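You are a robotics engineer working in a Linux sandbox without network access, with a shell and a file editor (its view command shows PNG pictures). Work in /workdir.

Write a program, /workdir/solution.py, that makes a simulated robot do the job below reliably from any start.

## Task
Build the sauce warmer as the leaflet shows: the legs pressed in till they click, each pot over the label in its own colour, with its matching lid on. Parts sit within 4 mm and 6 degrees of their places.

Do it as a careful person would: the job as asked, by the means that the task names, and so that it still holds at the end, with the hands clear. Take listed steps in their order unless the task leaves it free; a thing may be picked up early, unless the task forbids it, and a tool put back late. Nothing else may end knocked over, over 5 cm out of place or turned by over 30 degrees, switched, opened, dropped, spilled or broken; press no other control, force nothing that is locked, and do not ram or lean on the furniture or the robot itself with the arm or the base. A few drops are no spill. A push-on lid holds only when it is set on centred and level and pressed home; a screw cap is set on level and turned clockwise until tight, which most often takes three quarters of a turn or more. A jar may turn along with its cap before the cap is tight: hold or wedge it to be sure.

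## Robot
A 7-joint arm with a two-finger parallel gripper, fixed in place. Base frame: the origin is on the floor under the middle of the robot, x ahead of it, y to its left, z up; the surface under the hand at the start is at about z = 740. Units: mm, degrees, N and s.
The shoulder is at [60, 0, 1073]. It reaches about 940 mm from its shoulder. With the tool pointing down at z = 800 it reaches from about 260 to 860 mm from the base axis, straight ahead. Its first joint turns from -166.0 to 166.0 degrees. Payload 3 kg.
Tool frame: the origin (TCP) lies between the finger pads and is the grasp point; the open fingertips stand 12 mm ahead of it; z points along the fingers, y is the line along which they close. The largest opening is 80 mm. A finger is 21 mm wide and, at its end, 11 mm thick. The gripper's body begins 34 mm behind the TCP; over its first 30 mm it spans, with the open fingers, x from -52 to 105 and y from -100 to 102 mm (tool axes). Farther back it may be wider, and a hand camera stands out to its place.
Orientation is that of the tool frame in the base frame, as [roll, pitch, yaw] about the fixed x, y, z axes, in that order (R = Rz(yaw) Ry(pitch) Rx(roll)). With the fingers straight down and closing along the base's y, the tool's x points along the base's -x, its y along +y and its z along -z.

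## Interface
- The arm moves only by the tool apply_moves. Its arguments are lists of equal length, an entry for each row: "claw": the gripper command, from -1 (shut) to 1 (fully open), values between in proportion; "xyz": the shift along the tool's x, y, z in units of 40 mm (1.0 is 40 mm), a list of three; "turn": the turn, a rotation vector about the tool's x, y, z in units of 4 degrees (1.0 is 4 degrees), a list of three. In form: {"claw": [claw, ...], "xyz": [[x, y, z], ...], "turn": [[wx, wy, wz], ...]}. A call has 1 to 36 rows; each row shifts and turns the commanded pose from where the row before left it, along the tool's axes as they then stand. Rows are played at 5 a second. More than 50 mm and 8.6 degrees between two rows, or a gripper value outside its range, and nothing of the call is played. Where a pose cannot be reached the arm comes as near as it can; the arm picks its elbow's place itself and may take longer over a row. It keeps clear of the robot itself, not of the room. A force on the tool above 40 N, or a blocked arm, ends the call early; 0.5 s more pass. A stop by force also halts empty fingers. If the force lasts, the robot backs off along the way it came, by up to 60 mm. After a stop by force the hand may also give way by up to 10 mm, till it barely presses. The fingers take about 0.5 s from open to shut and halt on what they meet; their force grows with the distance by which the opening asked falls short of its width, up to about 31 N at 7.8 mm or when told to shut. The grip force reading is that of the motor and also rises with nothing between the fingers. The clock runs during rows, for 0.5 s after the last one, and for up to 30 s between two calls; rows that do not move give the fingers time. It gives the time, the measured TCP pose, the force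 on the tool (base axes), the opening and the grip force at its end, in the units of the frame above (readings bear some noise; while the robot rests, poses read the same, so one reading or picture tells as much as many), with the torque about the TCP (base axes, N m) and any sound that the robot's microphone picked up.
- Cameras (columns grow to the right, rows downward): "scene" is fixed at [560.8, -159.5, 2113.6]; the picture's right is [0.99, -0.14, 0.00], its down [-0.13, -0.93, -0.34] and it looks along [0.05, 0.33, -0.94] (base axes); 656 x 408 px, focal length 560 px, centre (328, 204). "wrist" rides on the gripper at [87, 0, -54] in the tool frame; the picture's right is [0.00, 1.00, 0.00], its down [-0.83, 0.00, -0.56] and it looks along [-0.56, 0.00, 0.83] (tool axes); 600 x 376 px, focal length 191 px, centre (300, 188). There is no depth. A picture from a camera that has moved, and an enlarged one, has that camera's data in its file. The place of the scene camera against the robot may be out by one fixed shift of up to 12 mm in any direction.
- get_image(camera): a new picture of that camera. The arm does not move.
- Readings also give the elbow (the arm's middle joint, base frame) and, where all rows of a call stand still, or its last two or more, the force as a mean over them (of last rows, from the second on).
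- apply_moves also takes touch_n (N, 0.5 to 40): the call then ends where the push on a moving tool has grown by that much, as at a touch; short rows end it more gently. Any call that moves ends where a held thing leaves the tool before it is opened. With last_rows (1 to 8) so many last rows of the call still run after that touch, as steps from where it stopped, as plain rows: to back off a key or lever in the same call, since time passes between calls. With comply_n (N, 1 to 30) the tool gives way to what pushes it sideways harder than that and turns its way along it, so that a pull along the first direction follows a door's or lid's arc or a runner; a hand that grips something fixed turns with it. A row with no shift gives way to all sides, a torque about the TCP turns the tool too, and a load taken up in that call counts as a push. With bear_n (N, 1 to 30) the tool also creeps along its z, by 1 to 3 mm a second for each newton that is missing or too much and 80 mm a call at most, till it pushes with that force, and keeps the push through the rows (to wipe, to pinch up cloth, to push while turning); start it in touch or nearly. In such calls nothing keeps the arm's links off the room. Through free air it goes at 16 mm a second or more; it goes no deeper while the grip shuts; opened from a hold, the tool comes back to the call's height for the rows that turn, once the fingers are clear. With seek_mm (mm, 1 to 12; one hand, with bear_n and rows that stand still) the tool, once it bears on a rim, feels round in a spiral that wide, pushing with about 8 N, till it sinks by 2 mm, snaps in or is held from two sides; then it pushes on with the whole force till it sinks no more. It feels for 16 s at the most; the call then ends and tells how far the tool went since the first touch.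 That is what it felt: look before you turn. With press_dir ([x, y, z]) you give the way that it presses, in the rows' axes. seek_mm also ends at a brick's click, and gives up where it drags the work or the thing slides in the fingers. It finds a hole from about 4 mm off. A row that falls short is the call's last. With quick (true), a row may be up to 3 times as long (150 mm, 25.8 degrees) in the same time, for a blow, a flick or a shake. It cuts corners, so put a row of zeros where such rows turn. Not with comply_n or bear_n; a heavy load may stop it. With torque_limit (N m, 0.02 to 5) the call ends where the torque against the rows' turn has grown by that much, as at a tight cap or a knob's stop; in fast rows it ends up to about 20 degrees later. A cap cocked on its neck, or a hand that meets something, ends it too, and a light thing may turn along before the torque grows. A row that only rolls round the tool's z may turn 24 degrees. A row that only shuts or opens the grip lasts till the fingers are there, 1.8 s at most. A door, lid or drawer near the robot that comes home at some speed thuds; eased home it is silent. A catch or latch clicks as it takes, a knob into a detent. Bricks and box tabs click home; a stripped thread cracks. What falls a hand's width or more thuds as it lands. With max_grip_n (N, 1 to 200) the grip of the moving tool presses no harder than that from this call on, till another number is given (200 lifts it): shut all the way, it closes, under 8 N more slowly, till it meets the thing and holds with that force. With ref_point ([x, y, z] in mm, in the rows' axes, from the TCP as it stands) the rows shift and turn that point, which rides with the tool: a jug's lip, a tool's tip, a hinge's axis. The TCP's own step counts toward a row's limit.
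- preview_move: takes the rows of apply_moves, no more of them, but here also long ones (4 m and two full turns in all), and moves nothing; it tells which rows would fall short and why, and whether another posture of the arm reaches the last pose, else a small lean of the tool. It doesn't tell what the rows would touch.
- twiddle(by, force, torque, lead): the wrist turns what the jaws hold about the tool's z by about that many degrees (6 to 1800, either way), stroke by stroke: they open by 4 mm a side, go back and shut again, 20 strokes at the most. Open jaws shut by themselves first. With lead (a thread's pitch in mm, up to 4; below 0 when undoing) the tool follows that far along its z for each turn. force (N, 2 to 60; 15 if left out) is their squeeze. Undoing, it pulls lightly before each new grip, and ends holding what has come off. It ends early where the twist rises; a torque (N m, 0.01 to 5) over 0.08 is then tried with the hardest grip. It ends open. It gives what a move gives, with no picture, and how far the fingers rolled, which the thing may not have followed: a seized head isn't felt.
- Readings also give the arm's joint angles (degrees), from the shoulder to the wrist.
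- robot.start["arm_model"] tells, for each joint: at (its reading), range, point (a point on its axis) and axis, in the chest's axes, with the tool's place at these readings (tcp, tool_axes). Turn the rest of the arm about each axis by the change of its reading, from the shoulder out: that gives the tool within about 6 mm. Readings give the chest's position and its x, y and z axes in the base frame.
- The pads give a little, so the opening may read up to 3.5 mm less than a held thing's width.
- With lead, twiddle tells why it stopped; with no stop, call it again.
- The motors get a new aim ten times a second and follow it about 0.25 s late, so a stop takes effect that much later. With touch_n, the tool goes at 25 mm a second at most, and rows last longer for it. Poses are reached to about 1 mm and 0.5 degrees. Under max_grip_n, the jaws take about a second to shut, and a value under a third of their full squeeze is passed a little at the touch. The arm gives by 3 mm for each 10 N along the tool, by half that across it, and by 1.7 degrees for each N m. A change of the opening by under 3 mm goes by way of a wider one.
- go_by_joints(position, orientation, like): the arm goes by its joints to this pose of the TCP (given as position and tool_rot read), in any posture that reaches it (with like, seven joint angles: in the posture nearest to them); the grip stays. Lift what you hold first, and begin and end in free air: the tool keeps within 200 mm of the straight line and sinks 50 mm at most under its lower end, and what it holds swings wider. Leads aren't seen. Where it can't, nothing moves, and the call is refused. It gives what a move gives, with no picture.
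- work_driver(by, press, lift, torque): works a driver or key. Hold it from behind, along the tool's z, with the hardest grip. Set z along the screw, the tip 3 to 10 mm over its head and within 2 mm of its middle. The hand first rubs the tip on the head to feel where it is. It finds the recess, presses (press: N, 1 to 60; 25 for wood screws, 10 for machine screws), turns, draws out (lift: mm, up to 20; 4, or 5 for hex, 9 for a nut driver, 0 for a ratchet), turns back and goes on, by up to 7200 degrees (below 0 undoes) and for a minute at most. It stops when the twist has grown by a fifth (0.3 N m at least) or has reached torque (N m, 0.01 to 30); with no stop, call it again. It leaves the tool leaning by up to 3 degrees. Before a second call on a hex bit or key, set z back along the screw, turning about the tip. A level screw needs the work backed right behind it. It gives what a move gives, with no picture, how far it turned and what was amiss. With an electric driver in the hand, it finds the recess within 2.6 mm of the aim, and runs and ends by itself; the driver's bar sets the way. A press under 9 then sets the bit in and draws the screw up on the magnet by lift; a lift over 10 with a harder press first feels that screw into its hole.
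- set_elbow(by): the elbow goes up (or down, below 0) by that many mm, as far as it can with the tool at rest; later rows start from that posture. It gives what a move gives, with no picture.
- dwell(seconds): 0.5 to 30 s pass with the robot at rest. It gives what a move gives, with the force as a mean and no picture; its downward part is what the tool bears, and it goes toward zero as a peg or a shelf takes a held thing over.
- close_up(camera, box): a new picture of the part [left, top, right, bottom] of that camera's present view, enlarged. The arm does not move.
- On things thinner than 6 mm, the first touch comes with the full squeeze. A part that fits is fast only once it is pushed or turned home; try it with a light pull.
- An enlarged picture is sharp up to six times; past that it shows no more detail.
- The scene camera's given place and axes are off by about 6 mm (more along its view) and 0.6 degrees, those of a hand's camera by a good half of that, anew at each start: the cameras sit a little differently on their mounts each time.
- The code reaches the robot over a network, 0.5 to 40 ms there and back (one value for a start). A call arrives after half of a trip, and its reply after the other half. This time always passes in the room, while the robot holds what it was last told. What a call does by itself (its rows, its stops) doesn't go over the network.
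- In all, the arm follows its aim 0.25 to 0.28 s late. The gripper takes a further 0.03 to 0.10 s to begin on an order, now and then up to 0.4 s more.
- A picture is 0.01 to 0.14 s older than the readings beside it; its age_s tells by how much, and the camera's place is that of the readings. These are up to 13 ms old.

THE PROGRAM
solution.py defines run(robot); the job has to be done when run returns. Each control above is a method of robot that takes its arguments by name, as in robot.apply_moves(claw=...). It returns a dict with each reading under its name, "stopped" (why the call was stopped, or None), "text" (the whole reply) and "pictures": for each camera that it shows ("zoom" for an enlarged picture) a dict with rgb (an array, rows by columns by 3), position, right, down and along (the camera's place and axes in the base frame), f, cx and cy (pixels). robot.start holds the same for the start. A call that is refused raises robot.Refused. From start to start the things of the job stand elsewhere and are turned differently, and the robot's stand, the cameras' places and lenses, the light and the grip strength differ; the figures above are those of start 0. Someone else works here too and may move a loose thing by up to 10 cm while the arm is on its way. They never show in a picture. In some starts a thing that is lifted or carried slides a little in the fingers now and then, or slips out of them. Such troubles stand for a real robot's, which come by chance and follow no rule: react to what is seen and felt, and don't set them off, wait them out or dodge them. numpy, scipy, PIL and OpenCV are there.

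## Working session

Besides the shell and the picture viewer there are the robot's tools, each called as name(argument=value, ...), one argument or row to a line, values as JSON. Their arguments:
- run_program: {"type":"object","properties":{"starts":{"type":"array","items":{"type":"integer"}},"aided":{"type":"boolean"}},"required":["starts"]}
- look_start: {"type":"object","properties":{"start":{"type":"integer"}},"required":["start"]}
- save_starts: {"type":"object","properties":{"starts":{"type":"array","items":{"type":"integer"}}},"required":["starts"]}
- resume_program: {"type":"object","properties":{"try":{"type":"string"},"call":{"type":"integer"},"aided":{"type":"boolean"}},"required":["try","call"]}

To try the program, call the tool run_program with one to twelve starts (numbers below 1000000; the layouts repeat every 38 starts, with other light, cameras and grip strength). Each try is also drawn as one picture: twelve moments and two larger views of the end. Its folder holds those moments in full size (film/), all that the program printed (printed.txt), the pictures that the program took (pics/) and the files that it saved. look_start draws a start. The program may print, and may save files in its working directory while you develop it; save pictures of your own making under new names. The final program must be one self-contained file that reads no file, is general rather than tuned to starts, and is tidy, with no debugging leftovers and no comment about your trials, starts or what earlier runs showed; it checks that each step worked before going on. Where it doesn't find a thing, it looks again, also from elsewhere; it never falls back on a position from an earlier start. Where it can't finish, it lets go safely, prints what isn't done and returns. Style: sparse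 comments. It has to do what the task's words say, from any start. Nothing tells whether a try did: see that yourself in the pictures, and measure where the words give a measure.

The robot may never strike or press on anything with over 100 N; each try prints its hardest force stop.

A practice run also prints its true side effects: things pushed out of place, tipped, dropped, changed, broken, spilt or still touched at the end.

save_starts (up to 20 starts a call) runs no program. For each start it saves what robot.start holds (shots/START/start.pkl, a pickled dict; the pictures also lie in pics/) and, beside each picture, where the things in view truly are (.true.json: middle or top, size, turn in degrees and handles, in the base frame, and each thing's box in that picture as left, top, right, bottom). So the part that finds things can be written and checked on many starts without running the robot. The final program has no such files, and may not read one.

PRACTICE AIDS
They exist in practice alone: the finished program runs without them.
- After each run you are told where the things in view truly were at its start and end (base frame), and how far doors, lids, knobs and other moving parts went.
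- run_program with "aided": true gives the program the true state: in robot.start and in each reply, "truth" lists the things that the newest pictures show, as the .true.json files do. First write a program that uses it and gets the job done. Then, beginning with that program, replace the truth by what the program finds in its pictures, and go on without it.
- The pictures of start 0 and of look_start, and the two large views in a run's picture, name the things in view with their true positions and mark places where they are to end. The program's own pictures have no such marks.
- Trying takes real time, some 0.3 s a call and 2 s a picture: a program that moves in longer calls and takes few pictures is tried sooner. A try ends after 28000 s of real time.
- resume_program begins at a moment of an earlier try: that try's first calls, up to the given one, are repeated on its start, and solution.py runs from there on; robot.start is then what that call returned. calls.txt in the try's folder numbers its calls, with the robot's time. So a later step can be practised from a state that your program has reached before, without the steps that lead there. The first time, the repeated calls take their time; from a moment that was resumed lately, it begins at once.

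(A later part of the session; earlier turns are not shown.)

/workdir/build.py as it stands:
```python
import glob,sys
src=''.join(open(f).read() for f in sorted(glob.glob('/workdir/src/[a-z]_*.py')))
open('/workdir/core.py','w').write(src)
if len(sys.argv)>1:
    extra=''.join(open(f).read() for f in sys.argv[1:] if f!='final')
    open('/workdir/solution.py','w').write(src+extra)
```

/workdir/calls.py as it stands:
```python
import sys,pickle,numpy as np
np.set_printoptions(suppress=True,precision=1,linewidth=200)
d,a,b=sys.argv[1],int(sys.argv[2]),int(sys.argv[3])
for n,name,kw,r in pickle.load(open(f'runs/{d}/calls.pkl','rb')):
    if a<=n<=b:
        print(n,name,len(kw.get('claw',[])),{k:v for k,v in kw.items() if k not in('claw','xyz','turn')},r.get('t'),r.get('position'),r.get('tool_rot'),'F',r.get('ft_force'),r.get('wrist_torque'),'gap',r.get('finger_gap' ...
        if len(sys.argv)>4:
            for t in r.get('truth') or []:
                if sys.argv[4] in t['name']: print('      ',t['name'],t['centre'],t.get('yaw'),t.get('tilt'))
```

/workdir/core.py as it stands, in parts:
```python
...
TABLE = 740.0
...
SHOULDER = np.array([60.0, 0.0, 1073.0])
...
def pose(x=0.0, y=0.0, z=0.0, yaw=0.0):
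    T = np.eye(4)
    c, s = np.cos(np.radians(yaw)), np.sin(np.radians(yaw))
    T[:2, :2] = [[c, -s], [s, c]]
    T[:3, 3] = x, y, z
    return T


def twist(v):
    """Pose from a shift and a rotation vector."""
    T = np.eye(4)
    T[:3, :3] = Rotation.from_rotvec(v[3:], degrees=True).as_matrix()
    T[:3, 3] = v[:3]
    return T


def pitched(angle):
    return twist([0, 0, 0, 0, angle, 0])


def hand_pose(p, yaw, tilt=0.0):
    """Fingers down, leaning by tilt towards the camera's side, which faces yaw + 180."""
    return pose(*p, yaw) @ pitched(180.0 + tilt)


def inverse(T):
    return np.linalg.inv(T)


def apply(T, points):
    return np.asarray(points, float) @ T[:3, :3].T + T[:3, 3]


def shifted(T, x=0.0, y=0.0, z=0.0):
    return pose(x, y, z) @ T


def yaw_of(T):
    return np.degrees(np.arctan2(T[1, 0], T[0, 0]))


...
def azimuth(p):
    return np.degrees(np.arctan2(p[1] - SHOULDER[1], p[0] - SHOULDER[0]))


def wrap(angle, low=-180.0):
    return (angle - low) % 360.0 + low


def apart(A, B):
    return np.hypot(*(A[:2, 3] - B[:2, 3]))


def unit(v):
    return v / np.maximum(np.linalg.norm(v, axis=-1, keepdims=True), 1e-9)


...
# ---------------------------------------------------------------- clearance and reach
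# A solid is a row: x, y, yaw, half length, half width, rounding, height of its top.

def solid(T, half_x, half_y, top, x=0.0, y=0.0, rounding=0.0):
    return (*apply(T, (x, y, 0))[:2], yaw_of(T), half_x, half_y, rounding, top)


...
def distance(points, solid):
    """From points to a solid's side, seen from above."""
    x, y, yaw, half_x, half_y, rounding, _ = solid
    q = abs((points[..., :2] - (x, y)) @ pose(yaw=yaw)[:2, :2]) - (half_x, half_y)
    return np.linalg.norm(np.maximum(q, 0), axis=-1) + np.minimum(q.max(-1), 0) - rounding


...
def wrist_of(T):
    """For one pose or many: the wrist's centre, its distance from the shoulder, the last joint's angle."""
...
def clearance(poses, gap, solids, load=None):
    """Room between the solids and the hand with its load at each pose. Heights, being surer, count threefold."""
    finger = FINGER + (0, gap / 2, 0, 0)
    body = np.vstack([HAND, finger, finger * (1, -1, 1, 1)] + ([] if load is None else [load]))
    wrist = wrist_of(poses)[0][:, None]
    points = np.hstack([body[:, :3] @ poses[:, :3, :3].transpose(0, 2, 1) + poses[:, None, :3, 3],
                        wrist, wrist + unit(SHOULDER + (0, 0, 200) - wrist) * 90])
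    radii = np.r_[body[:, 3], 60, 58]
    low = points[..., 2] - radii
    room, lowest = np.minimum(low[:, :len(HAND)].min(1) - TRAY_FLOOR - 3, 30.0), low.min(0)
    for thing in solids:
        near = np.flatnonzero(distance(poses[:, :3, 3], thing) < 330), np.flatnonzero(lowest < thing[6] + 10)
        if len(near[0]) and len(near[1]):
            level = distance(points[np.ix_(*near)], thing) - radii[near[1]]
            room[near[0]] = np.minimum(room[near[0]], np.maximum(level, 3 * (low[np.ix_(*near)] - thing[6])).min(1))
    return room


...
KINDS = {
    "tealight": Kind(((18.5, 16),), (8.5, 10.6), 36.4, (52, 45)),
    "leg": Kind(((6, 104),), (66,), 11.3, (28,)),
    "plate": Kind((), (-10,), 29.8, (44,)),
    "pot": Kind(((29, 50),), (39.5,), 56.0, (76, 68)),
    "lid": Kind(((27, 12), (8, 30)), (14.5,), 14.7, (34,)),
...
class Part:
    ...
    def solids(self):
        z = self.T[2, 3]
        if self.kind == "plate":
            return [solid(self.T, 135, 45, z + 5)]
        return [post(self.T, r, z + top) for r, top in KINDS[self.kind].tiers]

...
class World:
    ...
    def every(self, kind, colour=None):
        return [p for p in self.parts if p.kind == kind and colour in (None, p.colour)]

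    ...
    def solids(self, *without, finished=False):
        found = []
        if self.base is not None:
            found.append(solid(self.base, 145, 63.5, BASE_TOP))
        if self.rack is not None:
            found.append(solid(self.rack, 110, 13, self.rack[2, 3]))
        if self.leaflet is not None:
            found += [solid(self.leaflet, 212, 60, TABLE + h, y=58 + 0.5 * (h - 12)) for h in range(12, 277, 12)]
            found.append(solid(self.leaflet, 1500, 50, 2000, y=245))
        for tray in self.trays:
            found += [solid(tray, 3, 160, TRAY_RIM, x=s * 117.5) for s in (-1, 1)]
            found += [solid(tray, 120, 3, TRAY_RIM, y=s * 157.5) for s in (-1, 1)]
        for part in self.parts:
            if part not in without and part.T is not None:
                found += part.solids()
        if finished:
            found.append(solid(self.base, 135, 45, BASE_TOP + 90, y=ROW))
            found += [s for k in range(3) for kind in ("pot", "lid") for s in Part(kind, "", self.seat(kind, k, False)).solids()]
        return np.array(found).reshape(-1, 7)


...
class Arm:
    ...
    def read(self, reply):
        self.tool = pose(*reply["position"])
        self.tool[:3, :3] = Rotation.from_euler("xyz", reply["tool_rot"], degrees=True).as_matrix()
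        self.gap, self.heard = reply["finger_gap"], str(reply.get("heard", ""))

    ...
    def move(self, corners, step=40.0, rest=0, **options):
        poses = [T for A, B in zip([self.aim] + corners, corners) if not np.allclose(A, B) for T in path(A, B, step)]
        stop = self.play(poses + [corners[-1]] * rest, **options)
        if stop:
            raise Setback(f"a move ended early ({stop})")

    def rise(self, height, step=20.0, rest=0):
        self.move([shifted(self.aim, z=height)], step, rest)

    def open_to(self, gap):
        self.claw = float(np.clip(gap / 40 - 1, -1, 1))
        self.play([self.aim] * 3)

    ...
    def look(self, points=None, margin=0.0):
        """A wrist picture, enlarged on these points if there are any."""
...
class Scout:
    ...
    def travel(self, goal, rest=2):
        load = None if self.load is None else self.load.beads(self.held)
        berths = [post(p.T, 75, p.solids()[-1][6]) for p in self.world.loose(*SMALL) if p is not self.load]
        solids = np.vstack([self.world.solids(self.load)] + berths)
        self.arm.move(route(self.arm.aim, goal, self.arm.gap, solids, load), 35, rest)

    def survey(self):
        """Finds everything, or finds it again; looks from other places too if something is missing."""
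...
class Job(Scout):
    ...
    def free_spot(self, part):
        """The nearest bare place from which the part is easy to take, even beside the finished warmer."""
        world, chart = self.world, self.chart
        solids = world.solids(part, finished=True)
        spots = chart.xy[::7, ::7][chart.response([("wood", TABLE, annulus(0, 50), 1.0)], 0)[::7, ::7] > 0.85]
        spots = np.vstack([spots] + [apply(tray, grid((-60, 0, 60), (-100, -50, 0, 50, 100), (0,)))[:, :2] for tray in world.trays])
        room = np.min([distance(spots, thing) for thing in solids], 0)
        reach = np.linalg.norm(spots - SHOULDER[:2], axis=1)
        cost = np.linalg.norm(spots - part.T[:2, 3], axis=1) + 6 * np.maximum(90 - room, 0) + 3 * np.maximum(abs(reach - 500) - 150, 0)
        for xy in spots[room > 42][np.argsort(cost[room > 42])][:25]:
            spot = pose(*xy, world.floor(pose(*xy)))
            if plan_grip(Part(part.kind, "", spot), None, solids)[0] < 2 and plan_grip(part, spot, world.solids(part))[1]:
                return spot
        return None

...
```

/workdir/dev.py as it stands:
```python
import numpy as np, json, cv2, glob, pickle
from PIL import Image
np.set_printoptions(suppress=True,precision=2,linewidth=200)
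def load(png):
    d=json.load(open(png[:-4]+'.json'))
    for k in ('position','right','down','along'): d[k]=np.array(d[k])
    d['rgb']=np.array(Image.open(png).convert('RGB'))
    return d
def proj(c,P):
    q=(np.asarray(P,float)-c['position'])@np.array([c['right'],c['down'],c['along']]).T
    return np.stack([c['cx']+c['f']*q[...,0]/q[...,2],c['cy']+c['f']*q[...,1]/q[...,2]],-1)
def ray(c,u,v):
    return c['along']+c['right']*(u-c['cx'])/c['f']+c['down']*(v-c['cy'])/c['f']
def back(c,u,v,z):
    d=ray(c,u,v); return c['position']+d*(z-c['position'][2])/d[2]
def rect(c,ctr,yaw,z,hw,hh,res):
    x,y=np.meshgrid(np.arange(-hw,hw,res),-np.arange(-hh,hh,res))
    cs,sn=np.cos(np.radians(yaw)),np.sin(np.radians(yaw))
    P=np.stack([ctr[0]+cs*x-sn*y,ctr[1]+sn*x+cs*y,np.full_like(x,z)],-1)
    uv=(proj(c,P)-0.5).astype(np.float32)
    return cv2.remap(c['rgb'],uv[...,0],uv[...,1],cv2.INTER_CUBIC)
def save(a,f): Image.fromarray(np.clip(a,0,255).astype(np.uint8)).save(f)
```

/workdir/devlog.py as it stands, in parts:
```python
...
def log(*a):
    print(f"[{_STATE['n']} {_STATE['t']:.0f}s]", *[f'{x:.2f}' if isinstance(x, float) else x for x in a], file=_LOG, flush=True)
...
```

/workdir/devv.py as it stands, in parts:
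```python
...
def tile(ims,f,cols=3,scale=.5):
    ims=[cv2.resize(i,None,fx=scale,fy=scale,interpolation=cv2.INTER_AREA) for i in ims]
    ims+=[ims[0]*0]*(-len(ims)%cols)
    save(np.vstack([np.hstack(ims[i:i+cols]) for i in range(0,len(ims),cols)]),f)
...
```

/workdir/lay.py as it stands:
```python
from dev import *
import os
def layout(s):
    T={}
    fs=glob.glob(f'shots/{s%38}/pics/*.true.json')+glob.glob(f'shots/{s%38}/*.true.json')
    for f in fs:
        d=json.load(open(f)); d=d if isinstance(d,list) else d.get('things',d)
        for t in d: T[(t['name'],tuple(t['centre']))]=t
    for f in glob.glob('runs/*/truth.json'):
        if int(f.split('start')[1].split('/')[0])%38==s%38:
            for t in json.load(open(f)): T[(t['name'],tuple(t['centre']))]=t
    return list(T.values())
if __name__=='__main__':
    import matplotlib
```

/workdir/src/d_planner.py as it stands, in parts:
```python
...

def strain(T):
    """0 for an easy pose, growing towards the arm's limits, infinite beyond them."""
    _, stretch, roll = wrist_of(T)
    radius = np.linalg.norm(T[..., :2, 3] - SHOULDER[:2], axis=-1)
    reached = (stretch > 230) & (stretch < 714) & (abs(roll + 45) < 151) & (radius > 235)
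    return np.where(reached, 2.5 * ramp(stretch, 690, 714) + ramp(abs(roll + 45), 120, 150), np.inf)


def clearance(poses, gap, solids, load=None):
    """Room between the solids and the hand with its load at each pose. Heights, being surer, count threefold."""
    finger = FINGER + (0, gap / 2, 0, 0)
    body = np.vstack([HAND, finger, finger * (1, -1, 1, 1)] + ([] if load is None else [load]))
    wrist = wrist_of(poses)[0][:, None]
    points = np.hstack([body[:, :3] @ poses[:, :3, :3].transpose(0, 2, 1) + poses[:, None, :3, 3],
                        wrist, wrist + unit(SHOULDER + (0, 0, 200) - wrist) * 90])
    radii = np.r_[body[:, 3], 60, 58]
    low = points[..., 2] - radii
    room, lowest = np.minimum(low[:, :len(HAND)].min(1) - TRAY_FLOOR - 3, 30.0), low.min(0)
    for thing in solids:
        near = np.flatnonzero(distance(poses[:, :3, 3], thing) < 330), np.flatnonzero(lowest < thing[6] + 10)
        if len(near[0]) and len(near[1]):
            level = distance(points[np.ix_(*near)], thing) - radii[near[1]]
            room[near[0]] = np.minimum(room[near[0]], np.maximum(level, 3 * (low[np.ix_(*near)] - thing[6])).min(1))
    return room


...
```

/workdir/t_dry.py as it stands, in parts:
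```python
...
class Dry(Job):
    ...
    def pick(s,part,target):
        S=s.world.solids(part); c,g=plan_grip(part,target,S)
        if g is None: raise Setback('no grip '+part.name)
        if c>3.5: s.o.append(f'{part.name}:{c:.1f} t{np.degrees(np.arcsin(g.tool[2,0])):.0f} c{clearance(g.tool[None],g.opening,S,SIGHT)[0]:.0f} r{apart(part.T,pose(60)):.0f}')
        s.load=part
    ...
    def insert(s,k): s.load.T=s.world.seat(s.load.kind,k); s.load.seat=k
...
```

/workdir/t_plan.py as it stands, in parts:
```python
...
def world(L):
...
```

```bash
cd /workdir && ls runs | tail -30 | tr '\n' ' '; cat t_dry.py; cat devv.py; python3 -c "
import pickle,numpy as np
s=pickle.load(open('shots/1/start.pkl','rb'))
print({k:v for k,v in s.items() if k not in('pictures','text','truth')})
"
```

```text
011_start73 012_start37 013_start39 013_start41 013_start75 014_start38 014_start39 014_start41 014_start42 014_start43 014_start75 015_start37 016_start39 016_start48 017_start76 017_start77 017_start78 017_start79 017_start80 017_start81 018_start79 019_start77 020_start100 020_start107 020_start114 020_start83 020_start84 020_start91 020_start96 020_start97 from core import *
import core,sys,time
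from t_plan import world,layout
class FC:
    def __init__(s,c):
        st=np.arange(0,1321,3.); s.xy=np.stack(np.meshgrid(st,st),-1)+c-660
    def response(s,*a): return (np.linalg.norm(s.xy-(60,0),axis=-1)>330)*1.
class Dry(Job):
    def __init__(s,w): s.world=w; s.chart=FC(w.base[:2,3]); s.o=[]
    def pick(s,part,target):
        S=s.world.solids(part); c,g=plan_grip(part,target,S)
        if g is None: raise Setback('no grip '+part.name)
        if c>3.5: s.o.append(f'{part.name}:{c:.1f} t{np.degrees(np.arcsin(g.tool[2,0])):.0f} c{clearance(g.tool[None],g.opening,S,SIGHT)[0]:.0f} r{apart(part.T,pose(60)):.0f}')
        s.load=part
    def put_down(s,spot): s.o.append(f'[{s.load.name} aside {apart(spot,s.load.T):.0f}]'); s.load.T=spot
    def insert(s,k): s.load.T=s.world.seat(s.load.kind,k); s.load.seat=k
for n in (map(int,sys.argv[1:]) if len(sys.argv)>1 else range(38)):
    w0=world(layout(n)); w0.parts=[p for p in w0.parts if p.T is not None]; j=Dry(w0); t=time.time()
    try:
        while j.remaining(): j.do_step(*j.remaining()[0])
    except Setback as e: j.o.append('FAIL '+str(e))
    print(n,'L' if w0.leaflet is not None else '-',' | '.join(j.o),f'{time.time()-t:.0f}s',flush=True)
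from dev import load,save,np,glob,json
import core
from core import *
CAM=np.eye(4); CAM[:3]=np.column_stack([[0,1,0],[-.8290,0,-.5592],[-.5592,0,.8290],[87,0,-54]])
def view(f,eye,gap=80):
    d=load(f); G=np.eye(4); G[:3]=np.column_stack([d[k] for k in ("right","down","along","position")])
    return View(d,eye,G@inverse(CAM),gap)
def draw(v,outline,T,w=1.0):
    im=np.clip(v.raw,0,255).astype(np.uint8).copy(); S=2
    im=cv2.resize(im,None,fx=S,fy=S,interpolation=cv2.INTER_CUBIC)
    s=Scan(v,outline,T,w)
    if len(s.points):
        o,wt=s.edges()
        fo=facing(outline,apply(inverse(T),v.camera()[:3,3])); rd=np.array([fo[np.flatnonzero((fo[:,:3]==p).all(1))][:,11].max() for p in s.points])
        for uv,oo,ww in zip(s.uv+s.across*(rd/(s.across**2).sum(1))[:,None],o,wt):
            cv2.circle(im,tuple(((uv*S-.5)*8).astype(int)),10,(0,255,0) if ww>.5 and abs(oo)<.5 else (255,255,0) if ww>0.05 and abs(oo)<.5 else (255,0,0),-1,cv2.LINE_AA,3)
    return im
def tile(ims,f,cols=3,scale=.5):
    ims=[cv2.resize(i,None,fx=scale,fy=scale,interpolation=cv2.INTER_AREA) for i in ims]
    ims+=[ims[0]*0]*(-len(ims)%cols)
    save(np.vstack([np.hstack(ims[i:i+cols]) for i in range(0,len(ims),cols)]),f)
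import pickle
def fits(pattern,who=None,kind=None):
    for d in sorted(glob.glob(pattern)):
        try: F=pickle.load(open(d+'/fits.pkl','rb'))
        except FileNotFoundError: continue
        files=[f for f in sorted(glob.glob(d+'/pics/*.png'),key=lambda f:int(f.split('/')[-1].split('_')[0])) if not f.split('/')[-1].startswith('000_') and 'scene' not in f]
        for f in F:
            if who and f['who']!=who or kind and f['kind']!=kind: continue
            eye=Eye(); eye.mount,eye.gain=f['mount'],f['gain']
            f['V']=[View(load(files[i]),eye,t,g) for i,t,g in f['views']]; f['run']=d; f['files']=[files[i] for i,t,g in f['views']]
            yield f
{'stopped': None, 't': 0.0, 'position': [172.2, 371.8, 1061.4], 'tool_rot': [-180.0, 0.0, 180.0], 'ft_force': [1.0, 0.1, -0.5], 'wrist_torque': [0.02, -0.01, 0.01], 'finger_gap': 79.7, 'grip_force': 0.1, 'joint angles': [71.7, -27.5, 1.4, 147.8, 0.8, 59.6, 72.6], 'elbow': [35.3, -66.5, 1391.0], 'chest position': [0.0, -0.0, 1073.1], 'chest axes': [[1.0, 0.0, 0.0], [0.0, 1.0, 0.0], [0.0, 0.0, 1.0]], 'arm_model': {'at': [71.7, -27.49, 1.43, 147.84, 0.77, 59.64, 72.58], 'range': [[-164.0, 164.0], [-99.0, 99.0], [-164.0, 164.0], [6.0, 174.0], [-164.0, 164.0], [-33.0, 179.0], [-209.0, 119.0]], 'point': [[60.0, 0.0, 0.0], [60.0, 0.0, 0.0], [14.2, -138.5, 280.3], [35.2, -68.4, 318.4], [145.9, 287.9, 195.5], [145.9, 287.9, 195.5], [172.2, 371.8, 88.5]], 'axis': [[0.0, 0.0, 1.0], [-0.9494, 0.3141, 0.0], [-0.145, -0.4382, 0.8871], [-0.956, 0.293, -0.0115], [0.2584, 0.8233, -0.5054], [-0.9541, 0.2995, 0.0], [0.0, 0.0, -1.0]], 'slides': [False, False, False, False, False, False, False], 'tcp': [172.2, 371.8, -11.5], 'tool_axes': [[-1.0, 0.0001, 0.0], [0.0001, 1.0, 0.0], [0.0, 0.0, -1.0]]}}
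```

```bash
cd /workdir && cat > t_arm.py <<'E'
from core import *
import pickle,glob
np.set_printoptions(suppress=True,precision=1,linewidth=200)
M=pickle.load(open('shots/1/start.pkl','rb'))['arm_model']
def fk(q):
    T=np.eye(4); P=[];A=[]
    for at,p,a,qq in zip(M['at'],M['point'],M['axis'],q):
        P.append(apply(T,p)+(0,0,1073)); A.append(T[:3,:3]@a)
        T=T@pose(*p)@twist(np.r_[0,0,0,np.array(a)*(qq-at)])@pose(*-np.array(p))
    return np.array(P),np.array(A),apply(T,M['tcp'])+(0,0,1073)
def recs(pat='runs/02*'):
    for d in sorted(glob.glob(pat)):
        try: C=pickle.load(open(d+'/calls.pkl','rb'))
        except: continue
        for n,name,kw,r in C:
            if name=='apply_moves':
                T=pose(*r['position']); T[:3,:3]=Rotation.from_euler('xyz',r['tool_rot'],degrees=True).as_matrix()
                yield d,n,T,r
if __name__=='__main__':
    R=[]
    for d,n,T,r in list(recs('runs/017*'))+list(recs()):
        P,A,t=fk(r['joint angles']); w=P[4]; u=unit(w-SHOULDER); e=P[3]-SHOULDER; e=unit(e-(e@u)*u); up=unit(np.array([0,0,1.])-u[2]*u)
        sw=np.degrees(np.arctan2(np.cross(up,e)@u,up@e)); c,s,roll=wrist_of(T)
        side=T[:3,2]@unit(np.cross((0,0,1),u))
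        R.append((sw,np.linalg.norm(c-w),np.linalg.norm(w-SHOULDER),s,roll-r['joint angles'][6],side,r['joint angles'][4],r['joint angles'][5],np.linalg.norm(t-T[:3,3]),r['joint angles'][3],n))
        if 'start100' in d and r['stopped'] and 'forearm' in r['stopped']: print(d,n,np.array(r['joint angles']),'w',w,'a5',A[4]*100,'a6',A[5]*100,'e',P[3],sw)
    R=np.array(R); print(len(R)); print(np.percentile(R,[0,1,10,50,90,99,100],axis=0))
    k=abs(R[:,5])>.15; print(R[k][::12])
E
python3 t_arm.py; grep -h -B3 -A1 forearm runs/020_start100/log.txt | head -12; grep -h "'base\|calibrated\|pot" runs/020_start100/log.txt | head -8
```

```text
runs/020_start100 191 [  11.5   73.7   18.    51.8  -57.4   15.7 -134.4] w [708.3 236.9 942.3] a5 [ 73.9  39.8 -54.4] a6 [-66.6  55.2 -50.2] e [ 373.7   89.8 1086.4] 17.554846871451357
runs/020_start100 212 [   8.7   76.    24.    49.8  -64.8   17.6 -132.8] w [711.9 232.4 938.7] a5 [ 73.9  42.7 -52.1] a6 [-67.1  53.1 -51.7] e [ 376.1   82.3 1076.3] 23.686479800131004
runs/020_start100 232 [   6.7   77.1   28.2   49.5  -70.2   19.  -131.4] w [713.2 229.3 937.5] a5 [ 73.5  44.8 -50.8] a6 [-67.7  51.2 -52.9] e [ 377.5   76.5 1072.7] 27.973904290049322
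runs/020_start100 252 [   5.3   78.6   32.6   48.5  -74.3   21.3 -131.5] w [713.8 231.3 937.4] a5 [ 73.4  47.3 -48.8] a6 [-68.   51.1 -52.6] e [ 378.    74.1 1067.4] 32.53571964427753
runs/020_start100 271 [   4.1   79.5   35.6   48.3  -77.4   22.5 -131.4] w [714.3 230.3 937. ] a5 [ 73.2  48.8 -47.6] a6 [-68.1  50.8 -52.7] e [ 378.7   71.  1064.7] 35.65841330946356
runs/020_start100 291 [   4.1   79.7   36.2   48.   -79.    22.8 -130.3] w [714.3 232.  938.1] a5 [ 73.2  49.2 -47.1] a6 [-68.   49.4 -54.1] e [ 378.5   71.6 1064. ] 36.27286828946504
2644
[[ -50.3    0.2  231.4  229.3 -117.5   -0.3 -139.6  -21.8    0.    44.3    1. ]
 [ -46.5    0.4  312.4  311.2  -67.6   -0.2  -83.8    4.7    0.1   53.3    2. ]
 [  -7.8    1.9  406.8  401.6  -16.6   -0.   -26.9   20.     0.3   77.    34. ]
 [   4.2    9.7  531.7  526.9   -4.7   -0.    -7.3   40.6    0.6  111.9  144. ]
 [  14.6   37.8  652.   650.2    5.7    0.     8.4   62.9    1.   138.6  272. ]
 [  34.7   98.2  700.4  693.4   35.3    0.1   60.7   71.2    1.3  156.3  330.6]
 [  39.4  150.8  711.1  708.    47.2    0.2   69.5   83.2    1.9  170.7  366. ]]
[[   7.9   27.1  682.9  678.8  -17.6   -0.2  -37.8   34.1    0.5   63.6  190. ]
 [   7.7   29.1  681.3  676.6  -18.8   -0.2  -39.3   31.5    0.6   64.4  226. ]
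 [   4.1   87.5  447.2  403.7  -59.3   -0.2  -78.9   14.4    1.2  130.5  242. ]
 [ -39.2   32.9  692.7  686.    21.8    0.2   61.6   54.8    0.9   58.2  285. ]
 [   3.2   30.1  698.6  694.3  -19.4   -0.3  -43.4   27.5    1.7   54.5   46. ]
 [  -7.6  140.5  542.5  463.1 -106.1   -0.2 -123.2    5.8    0.4  109.3   61. ]]
[186 280s] pin red pot 0.83 [476.61 475.03 807.  ] [-0.23 -0.26] 48.66
[186 280s] grip black pot 7.45 tilt 44.00 [ 702.75 -164.13] 76 [ 0.    0.   55.43]
[188 287s] pin black pot 0.87 [871.96 345.21 740.  ] [-0.7  -0.93] 0.00
[191 291s]    STOP stopped in row 5: the arm was blocked (forearm on something outside); the commanded pose is now the measured one
[191 291s] SETBACK the fingers met something above the black pot
--
[206 313s] legs [0.21 0.21 0.18 0.16]
[206 313s] grip black pot 7.39 tilt 44.00 [ 702.25 -164.19] 76 [ 0.    0.   55.43]
[208 322s] pin black pot 0.91 [871.93 345.12 740.  ] [-0.43 -0.39] 0.00
[212 327s]    STOP stopped in row 6: the arm was blocked (forearm on something outside); the commanded pose is now the measured one
[212 327s] SETBACK the fingers met something above the black pot
--
[25 39s] calibrated 0.98 [ 0.63 -3.43 -2.6   0.02 -0.18  0.48] [527.9  409.88 762.  ] -46.34
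[25 39s]    candidate red pot 0.85 0.63 [653.38 148.34 744.  ]
[25 39s] seek red pot 0.53 [653.38 148.34 744.  ]
[25 39s]    candidate black pot 0.47 0.80 [872.66 346.13 740.  ]
[25 39s] seek black pot 0.37 [872.66 346.13 740.  ]
[25 39s]    candidate pink pot 0.75 0.73 [831.92  44.65 740.  ]
[25 39s] seek pink pot 0.54 [831.92  44.65 740.  ]
[168 250s] grip red pot 2.69 tilt -0.00 [528.37  -0.96] 76 [ 0.   0.  51.5]
```

```bash
cd /workdir && cat > t_arm2.py <<'E'
from t_arm import *
def posture(T,damp=0.05):
    x, y, z, p = np.moveaxis(T[..., :3, :], -1, 0)
    side = axle = unit(np.cross((0, 0, 1), p - SHOULDER))
    for _ in range(5):
        out = unit(np.cross(z, axle))
        centre = p - 207 * z - 88 * out
        stretch = np.linalg.norm(centre - SHOULDER, axis=-1, keepdims=True)
        line = (centre - SHOULDER) / stretch
        dip = np.arccos(np.clip((stretch ** 2 + 392.8 ** 2 - 326.6 ** 2) / (2 * 392.8 * stretch), -1, 1)) + 0.212
        forearm = line * np.cos(dip) - unit((0, 0, 1) - line[..., 2:] * line) * np.sin(dip)
        axle = np.cross(forearm, z)
        axle = unit(axle + (abs((axle*side).sum(-1,keepdims=True))-(axle*side).sum(-1,keepdims=True)+damp) * side)
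    roll = np.degrees(np.arctan2((out * y).sum(-1), -(out * x).sum(-1)))
    return centre, stretch[..., 0], wrap(roll, -225.0), forearm, axle
if __name__=='__main__':
  RR=list(recs('runs/017*'))+list(recs())
  for damp in (0.02,0.1):
    R=[]
    for d,n,T,r in RR:
        P,A,t=fk(r['joint angles']); w=P[4]; c,s,roll,f,a=posture(T,damp); q=r['joint angles']
        R.append((np.linalg.norm(c-w),s-np.linalg.norm(w-SHOULDER),roll-q[6],np.linalg.norm((c+85*a)-(w+85*A[5])),(c+85*a-w-85*A[5])[2],(c+85*a-f*200-w-85*A[5]+200*A[4])[2],(w+85*A[5])[2],q[4],q[5],q[6],n))
    R=np.array(R); print(np.percentile(R,[0,1,10,50,90,99,100],axis=0))
    k=R[:,6]<960; print(k.sum()); print(np.percentile(R[k],[0,1,10,50,90,99,100],axis=0))
E
python3 t_arm2.py; cat t_plan.py | head -40
```

```text
[[   0.2  -89.8 -119.1    0.1  -61.8  -31.7  858.3 -139.6  -21.8 -175.3    1. ]
 [   0.4  -38.7  -42.2    0.5  -20.8   -6.9  892.5  -83.8    4.7 -154.5    2. ]
 [   1.9   -8.   -15.1    2.6   -0.5   -0.   978.8  -26.9   20.   -55.3   34. ]
 [   9.5   -0.6   -4.6   13.3    0.     1.  1053.4   -7.3   40.6    2.4  144. ]
 [  31.6    0.     6.1   42.1    0.5   11.7 1251.5    8.4   62.9   16.5  272. ]
 [  70.7    0.4   35.2   98.3    5.3   50.  1298.9   60.7   71.2   67.1  330.6]
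 [ 152.1    6.4   47.4  210.2   15.8   54.6 1356.    69.5   83.2   89.9  366. ]]
98
[[   1.   -78.9  -99.2    1.4  -58.7  -31.7  858.3 -123.2  -21.8 -157.3   44. ]
 [   1.1  -78.9  -99.2    1.4  -58.7  -31.7  858.4 -123.2  -21.8 -157.3   45.9]
 [   4.1  -10.   -24.8   10.   -14.2   -3.9  874.   -77.3  -19.7 -155.6   60.7]
 [  27.7   -7.2  -17.5   35.4   -0.4   10.1  904.5  -50.2   20.1 -131.8  189. ]
 [  37.7    0.7    4.9   45.1   14.6   23.5  952.7   -1.9   30.3 -121.4  268.6]
 [ 133.9    5.8   17.8  183.1   15.8   29.2  958.9   -1.2   42.6    3.5  292. ]
 [ 133.9    6.4   17.8  183.1   15.8   29.9  959.2   -1.2   42.6    3.5  293. ]]
[[   0.2  -89.9 -120.1    0.2  -61.7  -32.7  858.3 -139.6  -21.8 -175.3    1. ]
 [   0.4  -43.4  -49.8    0.5  -14.5   -1.5  892.5  -83.8    4.7 -154.5    2. ]
 [   1.8   -8.2  -15.6    2.5   -0.5    0.   978.8  -26.9   20.   -55.3   34. ]
 [   9.6   -0.6   -4.7   13.5    0.     1.  1053.4   -7.3   40.6    2.4  144. ]
 [  31.5    0.     6.    43.3    0.6   12.8 1251.5    8.4   62.9   16.5  272. ]
 [  76.4    0.3   35.3  106.1    7.5   50.  1298.9   60.7   71.2   67.1  330.6]
 [ 152.9    5.3   47.4  211.4   15.7   54.7 1356.    69.5   83.2   89.9  366. ]]
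98
[[   0.3  -79.3 -103.4    1.4  -60.   -32.7  858.3 -123.2  -21.8 -157.3   44. ]
 [   0.4  -79.3 -103.4    1.5  -60.   -32.7  858.4 -123.2  -21.8 -157.3   45.9]
 [   1.7  -10.1  -24.5   14.     0.6    1.8  874.   -77.3  -19.7 -155.6   60.7]
 [  29.5   -7.3  -19.2   39.3    5.    16.6  904.5  -50.2   20.1 -131.8  189. ]
 [  37.7    0.4    3.2   51.3   14.6   32.   952.7   -1.9   30.3 -121.4  268.6]
 [ 138.     4.8   15.9  189.1   15.7   35.6  958.9   -1.2   42.6    3.5  292. ]
 [ 138.     5.3   16.   189.1   15.7   36.3  959.2   -1.2   42.6    3.5  293. ]]
from core import *
from lay import layout
import time,sys,json
def world(L):
    w=World(); w.parts=[]
    for t in L:
        n=t['name']; T=pose(*t['centre'][:2],t['foot_top_z'][0],t['yaw'])
        if 'base' in n: w.base=shifted(T,z=22)
        elif 'tray' in n: w.trays.append(T)
        elif 'leaflet' in n: w.leaflet=T@pose(0,-96.5)
        else:
            k='plate' if 'plate' in n else 'leg' if 'leg' in n else 'lid' if 'lid' in n else 'pot' if 'pot' in n else 'tealight'
            p=Part(k,n.split()[0] if k in('pot','lid') else '',T)
            if not any(apart(q.T,T)<5 for q in w.parts): w.parts.append(p)
    return w
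if __name__=='__main__':
  for s in range(38):
    w=world(layout(s)); o=[]; t0=time.time()
    if w.leaflet is None:
        pl=w.every('plate')[0].T; yaw=wrap(yaw_of(pl)-azimuth(w.base[:3,3]),-90)%180; 
    for kind in ('tealight','leg','plate','pot','lid'):
        for k,p in enumerate(w.every(kind)):
            if p.colour: k=COLOURS.index(p.colour)
            seat=w.seat(kind,k); S=w.solids(p)
            c,g=plan_grip(p,seat,S)
            if g is None: o.append(f'{kind[:3]}:NONE')
            elif c>3.5:
                tilt=np.degrees(np.arcsin(g.tool[2,0]))
                o.append(f'{kind[:3]}:{c:.1f} t{tilt:.0f} c{clearance(g.tool[None],g.opening,S)[0]:.0f} r{apart(p.T,pose(60)):.0f}')
            p.T=seat; p.seat=k
    print(s,'L' if w.leaflet is not None else '-',' | '.join(o),f'{time.time()-t0:.0f}s')
```

```bash
cd /workdir && cp -r src tmp/src_v2 && python3 - <<'E'
import re
f='src/d_planner.py'; s=open(f).read()
s=s.replace('''def strain(T):''','''def forearm_beads(poses):
    """Wrist and forearm with the elbow up, fanned out round the tool's axis because the arm picks its own elbow."""
    z, p = poses[:, :3, 2], poses[:, :3, 3]
    side = axle = unit(np.cross((0, 0, 1), p - SHOULDER))
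    for _ in range(4):
        line = p - 207 * z - 88 * np.cross(z, axle) - SHOULDER
        stretch, line = np.linalg.norm(line, axis=1, keepdims=True), unit(line)
        dip = np.arccos(np.minimum((stretch ** 2 + 393 ** 2 - 327 ** 2) / (2 * 393 * stretch), 1)) + 0.21
        forearm = line * np.cos(dip) - unit((0, 0, 1) - line[:, 2:] * line) * np.sin(dip)
        axle = np.cross(z, forearm)
        axle = unit(axle * np.sign((axle * side).sum(1, keepdims=True)) + 0.03 * side)
    points = []
    for fan in np.radians((-25, 0, 25)):
        turned = axle * np.cos(fan) + np.cross(z, axle) * np.sin(fan)
        centre = p - 207 * z - 88 * np.cross(z, turned)
        points += [centre + across * turned - back * forearm for across, back, _ in FOREARM]
    return np.stack(points, 1), np.tile(FOREARM[:, 2], 3)


def strain(T):''')
s=s.replace('''SIGHT =''','''FOREARM = np.array([(0, 0, 58), (80, 0, 55), (80, 80, 45), (45, 160, 55), (0, 240, 62)])
SIGHT =''')
s=s.replace('''    wrist = wrist_of(poses)[0][:, None]
    points = np.hstack([body[:, :3] @ poses[:, :3, :3].transpose(0, 2, 1) + poses[:, None, :3, 3],
                        wrist, wrist + unit(SHOULDER + (0, 0, 200) - wrist) * 90])
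    radii = np.r_[body[:, 3], 60, 58]
''','''    points, radii = forearm_beads(poses)
    points = np.hstack([body[:, :3] @ poses[:, :3, :3].transpose(0, 2, 1) + poses[:, None, :3, 3], points])
    radii = np.r_[body[:, 3], radii]
''')
s=s.replace('< 330)','< 480)')
open(f,'w').write(s)
E
python3 build.py; cat > t_arm3.py <<'E'
from t_arm import *
for d,n,T,r in recs('runs/020_start100'):
    if n in (191,5,100):
        P,A,t=fk(r['joint angles']); print(n,P[4],P[4]+80*A[5],P[4]+80*A[5]-80*A[4]); print(forearm_beads(T[None])[0][0].reshape(3,5,3)[:,:3].reshape(3,9))
E
python3 t_arm3.py
```

```text
100 [ 302.7  470.  1033.9] [ 225.3  490.1 1033.8] [ 213.1  443.7 1097.8]
[[ 323.9  467.2 1033.7  243.9  467.7 1033.5  223.9  425.7 1098.6]
 [ 286.8  475.6 1033.6  214.5  509.9 1033.5  194.5  467.9 1098.5]
 [ 256.7  499.  1033.5  205.7  560.6 1033.4  185.6  518.6 1098.5]]
191 [708.3 236.9 942.3] [654.9 281.  902.2] [595.8 249.2 945.7]
[[713.8 232.6 946.7 657.9 270.5 903.9 597.4 247.4 950.9]
 [690.1 257.4 930.2 647.2 320.7 906.8 586.8 297.7 953.8]
 [674.7 291.7 924.2 653.  368.7 924.6 592.5 345.6 971.6]]
```

```bash
cd /workdir && nproc && (for r in "0 1 2 3 4 5 6 7 8 9" "10 11 12 13 14 17 18 19" "20 21 22 23 24 25 26 27 28" "29 30 31 32 33 34 35 36 37"; do OMP_NUM_THREADS=1 python3 t_dry.py $r > tmp/dry_${r%% *}.txt 2>&1 & done; wait; cat tmp/dry_0.txt tmp/dry_10.txt tmp/dry_20.txt tmp/dry_29.txt)
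```

```text
2
Still running in the background as job /tmp/bash_jobs.1000/e522832c13a6 (pid 4312).
```

```bash
cd /workdir && cat tmp/dry_0.txt tmp/dry_10.txt tmp/dry_20.txt tmp/dry_29.txt; ps aux | grep t_dry | head
```

```text
0 L black pot:5.7 t37 c30 r868 | pink pot:4.4 t22 c30 r835 78s
1 -  31s
2 L red pot:6.1 t44 c30 r872 115s
3 -  25s
4 -  32s
5 -  42s
6 L plate:3.8 t-8 c30 r821 129s
7 - tealight:5.9 t-0 c3 r720 | black pot:4.7 t30 c30 r844 | red lid:3.5 t30 c19 r841 43s
8 L [black pot aside 202] | tealight:4.6 t37 c25 r855 84s
10 -  28s
11 L  124s
12 -  36s
13 -  29s
14 -  30s
17 L  134s
18 - tealight:4.0 t8 c12 r796 | red lid:6.5 t44 c8 r850 | [red lid aside 309] 45s
19 -  35s
20 - tealight:7.5 t22 c4 r447 | black pot:4.3 t22 c30 r834 57s
21 L tealight:6.6 t37 c11 r867 | tealight:17.1 t44 c1 r872 144s
22 -  27s
23 - red pot:3.8 t8 c9 r750 | black pot:5.2 t30 c30 r856 27s
24 L black pot:6.4 t44 c16 r882 | [black pot aside 397] | red lid:3.6 t30 c16 r843 114s
25 -  41s
26 L black pot:5.6 t37 c30 r866 100s
27 - red pot:4.1 t15 c30 r813 22s
28 -  16s
29 L  152s
30 -  33s
31 - red pot:6.1 t37 c20 r871 26s
32 - red pot:4.9 t30 c30 r853 20s
33 - black pot:5.2 t30 c30 r856 26s
34 L black pot:4.3 t-8 c16 r806 | pink pot:4.4 t22 c30 r829 110s
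35 L tealight:3.5 t22 c25 r832 123s
36 -  24s
37 - black pot:4.3 t22 c30 r829 27s
agent     4336  0.0  0.0   4320  2652 ?        S    10:36   0:00 grep t_dry
```

```bash
cd /workdir && python3 - <<'E'
f='src/d_planner.py'; s=open(f).read()
s=s.replace('''# A solid is a row: x, y, yaw, half length, half width, rounding, height of its top.

def solid(T, half_x, half_y, top, x=0.0, y=0.0, rounding=0.0):
    return (*apply(T, (x, y, 0))[:2], yaw_of(T), half_x, half_y, rounding, top)
''','''# A solid is a row: x, y, yaw, half length, half width, rounding, height of its top, slope of its lean towards y.

def solid(T, half_x, half_y, top, x=0.0, y=0.0, rounding=0.0, lean=0.0):
    return (*apply(T, (x, y, 0))[:2], yaw_of(T), half_x, half_y, rounding, top, lean)
''')
s=s.replace('''    x, y, yaw, half_x, half_y, rounding, _ = solid
    q = abs((points[..., :2] - (x, y)) @ pose(yaw=yaw)[:2, :2]) - (half_x, half_y)
    return np.linalg.norm(np.maximum(q, 0), axis=-1) + np.minimum(q.max(-1), 0) - rounding
''','''    x, y, yaw, half_x, half_y, rounding, _, lean = solid
    c, s, dx, dy = np.cos(np.radians(yaw)), np.sin(np.radians(yaw)), points[..., 0] - x, points[..., 1] - y
    along = abs(c * dx + s * dy) - half_x
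    across = (abs(c * dy - s * dx - lean * (points[..., 2] - TABLE)) - half_y) / np.hypot(1, lean)
    return np.hypot(np.maximum(along, 0), np.maximum(across, 0)) + np.minimum(np.maximum(along, across), 0) - rounding
''')
s=s.replace('''            found += [solid(self.leaflet, 212, 60, TABLE + h, y=58 + 0.5 * (h - 12)) for h in range(12, 277, 12)]
            found.append(solid(self.leaflet, 1500, 50, 2000, y=245))
''','''            found += [solid(self.leaflet, 212, 60, TABLE + 270, y=57, lean=0.5), solid(self.leaflet, 1500, 50, 2000, y=245)]
''')
s=s.replace('reshape(-1, 7)','reshape(-1, 8)')
s=s.replace('''    for thing in solids:
        near = np.flatnonzero(distance(poses[:, :3, 3], thing) < 480), np.flatnonzero(lowest < thing[6] + 10)
        if len(near[0]) and len(near[1]):
            level = distance(points[np.ix_(*near)], thing) - radii[near[1]]
            room[near[0]] = np.minimum(room[near[0]], np.maximum(level, 3 * (low[np.ix_(*near)] - thing[6])).min(1))
''','''    middle = points.mean(0)
    reach = radii + 30 + 1.2 * np.linalg.norm(points - middle, axis=-1).max(0)
    for thing in solids:
        near = (lowest < thing[6] + 10) & (distance(middle, thing) < reach)
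        if near.any():
            level = distance(points[:, near], thing) - radii[near]
            room = np.minimum(room, np.maximum(level, 3 * (low[:, near] - thing[6])).min(1))
''')
open(f,'w').write(s)
f='src/g_job.py'; s=open(f).read()
s=s.replace("room = np.min([distance(spots, thing) for thing in solids], 0)","room = np.min([distance(np.insert(spots, 2, TABLE, 1), thing) for thing in solids], 0)")
open(f,'w').write(s)
E
python3 build.py; export OMP_NUM_THREADS=1; timeout 300 python3 t_dry.py 21 24 1
cat > t_why.py <<'E'
from core import *
from t_plan import world,layout
import sys
np.set_printoptions(suppress=True,precision=1,linewidth=200)
w=world(layout(int(sys.argv[1]))); part=max(w.every(sys.argv[2]),key=lambda p:apart(p.T,pose(60)))
print('in leaflet frame',(inverse(w.leaflet)@part.T)[:3,3],'shoulder',apply(inverse(w.leaflet),SHOULDER))
S=w.solids(part)
for tilt in (30,37,44,50,56,62):
    drop = 12 * np.cos(np.radians(tilt)) + 10.5 * abs(np.sin(np.radians(tilt)))
    for tip in KINDS[part.kind].tips:
        P=np.array([part.T@pose(yaw=t)@hand_pose((0,0,tip+drop),0,tilt) for t in np.arange(0,360,2.5)])
        ok=np.isfinite(strain(P)); P=P[ok]
        if not len(P): continue
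        c=clearance(P,45,S,SIGHT); k=c.argmax(); cs=[clearance(P[k:k+1],45,s[None],SIGHT)[0] for s in S]
        print(tilt,tip,len(P),c[k],np.array(wrist_of(P[k])[1:]),'limit',S[np.argmin(cs)],'floor only',clearance(P[k:k+1],45,[],SIGHT))
E
python3 t_why.py 21 tealight
```

```text
21 L tealight:6.6 t37 c11 r867 | tealight:9.4 t44 c6 r872 7s
24 L black pot:6.0 t44 c17 r882 | [black pot aside 397] | red lid:3.6 t30 c16 r843 5s
1 -  4s
in leaflet frame [290.4  14.    0. ] shoulder [  66.2 -828.3  333. ]
30 8.5 6 -5.300973405150859 [ 713.9 -190. ] limit [ 673.6  641.6  -48.   212.    60.     0.  1010.     0.5] floor only [30.]
30 10.6 9 -0.8193797209414937 [ 713.7 -193.5] limit [ 673.6  641.6  -48.   212.    60.     0.  1010.     0.5] floor only [30.]
37 8.5 16 4.065230690871671 [ 705.4 -195.9] limit [ 673.6  641.6  -48.   212.    60.     0.  1010.     0.5] floor only [25.3]
37 10.6 17 5.004379241421592 [ 704.9 -195.8] limit [ 673.6  641.6  -48.   212.    60.     0.  1010.     0.5] floor only [27.4]
44 8.5 19 5.821362401532664 [ 700.5 -194.4] limit [ 673.6  641.6  -48.   212.    60.     0.  1010.     0.5] floor only [17.3]
44 10.6 19 6.7605109520825355 [ 699.8 -194.4] limit [ 673.6  641.6  -48.   212.    60.     0.  1010.     0.5] floor only [19.4]
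50 8.5 19 2.7135949691087884 [ 700.1 -185.1] limit [ 673.6  641.6  -48.   212.    60.     0.  1010.     0.5] floor only [10.1]
50 10.6 19 3.6527435196587117 [ 699.3 -185.1] limit [ 673.6  641.6  -48.   212.    60.     0.  1010.     0.5] floor only [12.2]
56 8.5 22 -12.820247427758432 [707.1 104.3] limit [790.4 358.4 -45.  120.    3.    0.  754.    0. ] floor only [2.7]
56 10.6 22 -6.520247427758704 [706.5 104.5] limit [790.4 358.4 -45.  120.    3.    0.  754.    0. ] floor only [4.8]
62 8.5 27 -14.54758601898093 [711.6  93.1] limit [790.4 358.4 -45.  120.    3.    0.  754.    0. ] floor only [-4.9]
62 10.6 27 -14.54758601898093 [710.9  93.2] limit [790.4 358.4 -45.  120.    3.    0.  754.    0. ] floor only [-2.8]
```

```bash
cd /workdir && grep -n "SETBACK\|TRUTH\|STOP\|legs" runs/020_start96/log.txt | head -30; ls runs/020_start96/pics | tr '\n' ' ' | cut -c1-1500; cat mont.py
```

```text
38:[25 40s] legs [0.9  0.83 0.86 0.84]
47:[41 78s]    TRUTH tealight [348.0, 552.0, 764.0] yaw 30.00 tilt 0 was [288.0, 373.0, 748.0] tcp [347.6 552.  847.2]
57:[58 106s]    TRUTH tealight [424.0, 523.0, 764.0] yaw 114.00 tilt 0 was [348.0, 552.0, 764.0] tcp [423.4 523.4 846.1]
67:[77 137s]    TRUTH tealight [501.0, 493.0, 764.0] yaw -48.00 tilt 0 was [424.0, 523.0, 764.0] tcp [501.2 493.3 848. ]
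78:[95 161s]    TRUTH warmer leg [296.0, 536.0, 800.0] yaw 118.00 tilt 0 was [178.0, 619.0, 800.0] tcp [294.9 537.2 897.6]
89:[112 182s]    TRUTH warmer leg [320.0, 599.0, 800.0] yaw 124.00 tilt 0 was [296.0, 536.0, 800.0] tcp [319.9 600.5 896.5]
95:[121 194s]    TRUTH warmer leg [216.0, 722.0, 750.0] yaw 146.00 tilt 90 was [265.0, 702.0, 800.0] tcp [303.1 602.8 948.7]
96:[121 194s]    TRUTH warmer leg [269.0, 704.0, 800.0] yaw 134.00 tilt 7 was [265.0, 702.0, 800.0] tcp [303.1 602.8 948.7]
97:[121 194s]    STOP stopped in row 8: the held thing left the tool; the commanded pose is now the measured one
98:[121 194s] SETBACK a move ended early (stopped in row 8: the held thing left the tool; the commanded pose is now the measured one)
110:[137 215s] legs [0.2  0.23 0.24 0.12]
113:[139 222s] SETBACK the leg isn't where it was
125:[154 241s] legs [0.21 0.24 0.26 0.16]
128:[156 248s] SETBACK the leg isn't where it was
140:[171 268s] legs [0.2  0.21 0.26 0.14]
143:[173 275s] SETBACK the leg isn't where it was
155:[188 294s] legs [0.22 0.22 0.23 0.18]
158:[190 302s] SETBACK the leg isn't where it was
170:[205 321s] legs [0.22 0.22 0.28 0.14]
173:[207 328s] SETBACK the leg isn't where it was
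000_scene.json 000_scene.png 000_wrist.json 000_wrist.png 003_wrist.json 003_wrist.png 006_wrist.json 006_wrist.png 008_wrist.json 008_wrist.png 011_wrist.json 011_wrist.png 013_wrist.json 013_wrist.png 016_wrist.json 016_wrist.png 019_zoom.json 019_zoom.png 021_zoom.json 021_zoom.png 024_zoom.json 024_zoom.png 026_zoom.json 026_zoom.png 029_zoom.json 029_zoom.png 031_zoom.json 031_zoom.png 034_zoom.json 034_zoom.png 037_zoom.json 037_zoom.png 043_zoom.json 043_zoom.png 044_wrist.json 044_wrist.png 052_zoom.json 052_zoom.png 055_zoom.json 055_zoom.png 058_zoom.json 058_zoom.png 065_zoom.json 065_zoom.png 066_wrist.json 066_wrist.png 073_zoom.json 073_zoom.png 076_zoom.json 076_zoom.png 080_zoom.json 080_zoom.png 086_zoom.json 086_zoom.png 087_wrist.json 087_wrist.png 096_zoom.json 096_zoom.png 098_zoom.json 098_zoom.png 103_zoom.json 103_zoom.png 109_zoom.json 109_zoom.png 110_wrist.json 110_wrist.png 117_zoom.json 117_zoom.png 119_zoom.json 119_zoom.png 123_zoom.json 123_zoom.png 129_zoom.json 129_zoom.png 130_wrist.json 130_wrist.png 136_zoom.json 136_zoom.png 138_zoom.json 138_zoom.png 141_zoom.json 141_zoom.png 152_wrist.json 152_wrist.png 154_wrist.json 154_wrist.png 156_wrist.json 156_wrist.png 158_wrist.json 158_wrist.png 160_wrist.json 160_wrist.png 163_wrist.json 163_wrist.png 165_zoom.json 165_zoom.png 171_wrist.json 171_wrist.png 173_wrist.json 173_wrist.png 175_wrist.json 175_wrist.png 177_wrist.json 177_wrist.png 179_wrist.json 179_wrist.png 182_wrist.json 182_wr
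import sys
from PIL import Image, ImageDraw
def mont(files,out,cols=2,scale=1.0,label=True):
    ims=[Image.open(f).convert('RGB') for f in files]
    ims=[i.resize((int(i.width*scale),int(i.height*scale)),Image.LANCZOS) for i in ims]
    w=max(i.width for i in ims);h=max(i.height for i in ims)
    rows=(len(ims)+cols-1)//cols
    M=Image.new('RGB',(w*cols,h*rows))
    for k,i in enumerate(ims):
        if label: ImageDraw.Draw(i).text((3,3),'/'.join(files[k].split('/')[-3:]),fill=(255,255,0))
        M.paste(i,((k%cols)*w,(k//cols)*h))
    M.save(out)
if __name__=='__main__':
    mont(sys.argv[4:],sys.argv[1],int(sys.argv[2]),float(sys.argv[3]))
```

```bash
cd /workdir && p=runs/020_start96/pics; python3 mont.py tmp/m.png 2 1 $p/152_wrist.png $p/160_wrist.png $p/163_wrist.png $p/136_zoom.png; python3 calls.py runs/020_start96 114 121 2>&1 | cut -c1-220 | head -20
```

```text
Traceback (most recent call last):
  File "/workdir/calls.py", line 4, in <module>
    for n,name,kw,r in pickle.load(open(f'runs/{d}/calls.pkl','rb')):
                                   ~~~~^^^^^^^^^^^^^^^^^^^^^^^^^^^^
FileNotFoundError: [Errno 2] No such file or directory: 'runs/runs/020_start96/calls.pkl'
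```

View /workdir/tmp/m.png

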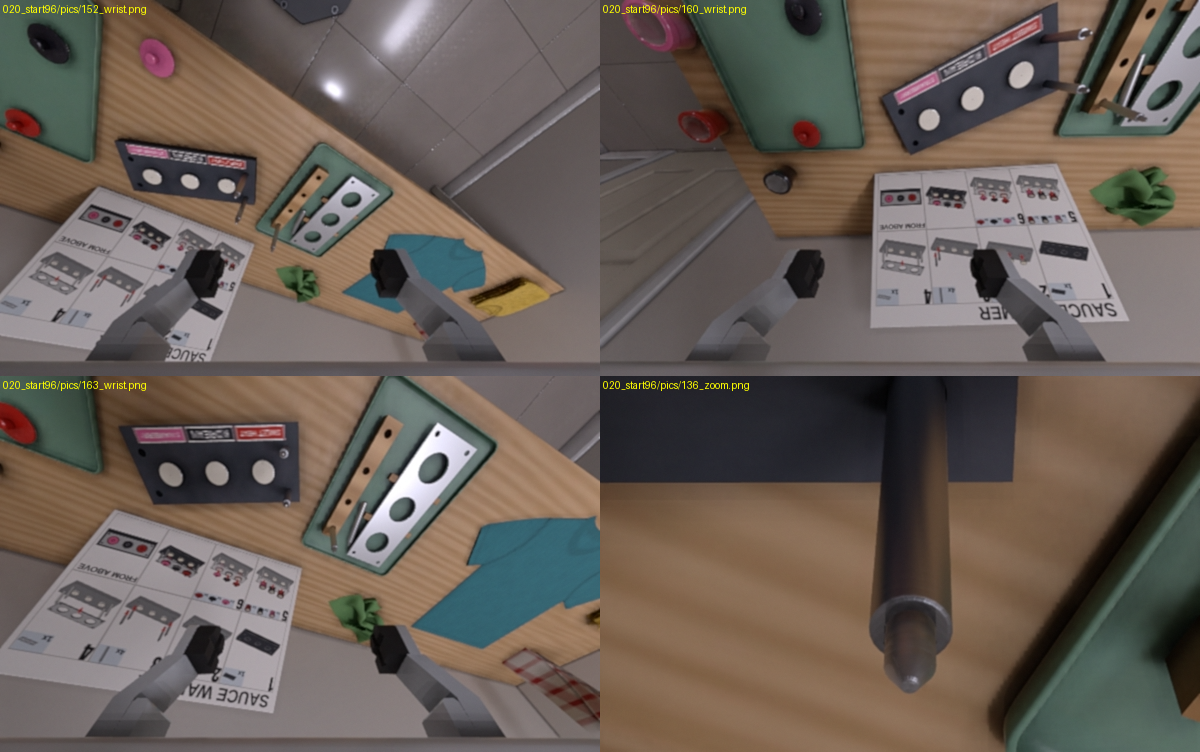

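```bash
cd /workdir
cat > x_lay.py <<'E'

def _lay(robot):
    j=Job(robot); j.survey(); w=j.world; a=j.arm
    leg=w.every('leg')[0]; j.pick(leg,None)
    spot=j.free_spot(Part('pot','',pose(500,100,740)))
    log('spot',spot[:3,3])
    goal=spot@pose(0,0,3,azimuth(spot[:3,3])+90)@pitched(-25)@inverse(j.held)
    j.travel(shifted(goal,z=30)); a.move([goal],10,2)
    log('weight',robot.dwell(seconds=2)['ft_force'])
    a.open_to(60); j.load=None; a.rise(100,20,3)
    r=robot.dwell(seconds=2); log('empty',r['ft_force'])
    r=robot.get_image(camera='wrist')
    t=[t for t in r['truth'] if 'leg' in t['name'] and t['tilt']>45][0]; log(t)
    c=np.array(t['centre'],float)
    for turn in (0,90,180):
        j.travel(hand_pose(c+(0,0,110),azimuth(c)+turn)); a.look(c[None],60)
    log('mount',list(a.eye.mount),list(a.eye.gain))
_run=_lay
E
python3 build.py devlog.py x_lay.py
```

```text
(no output)
```

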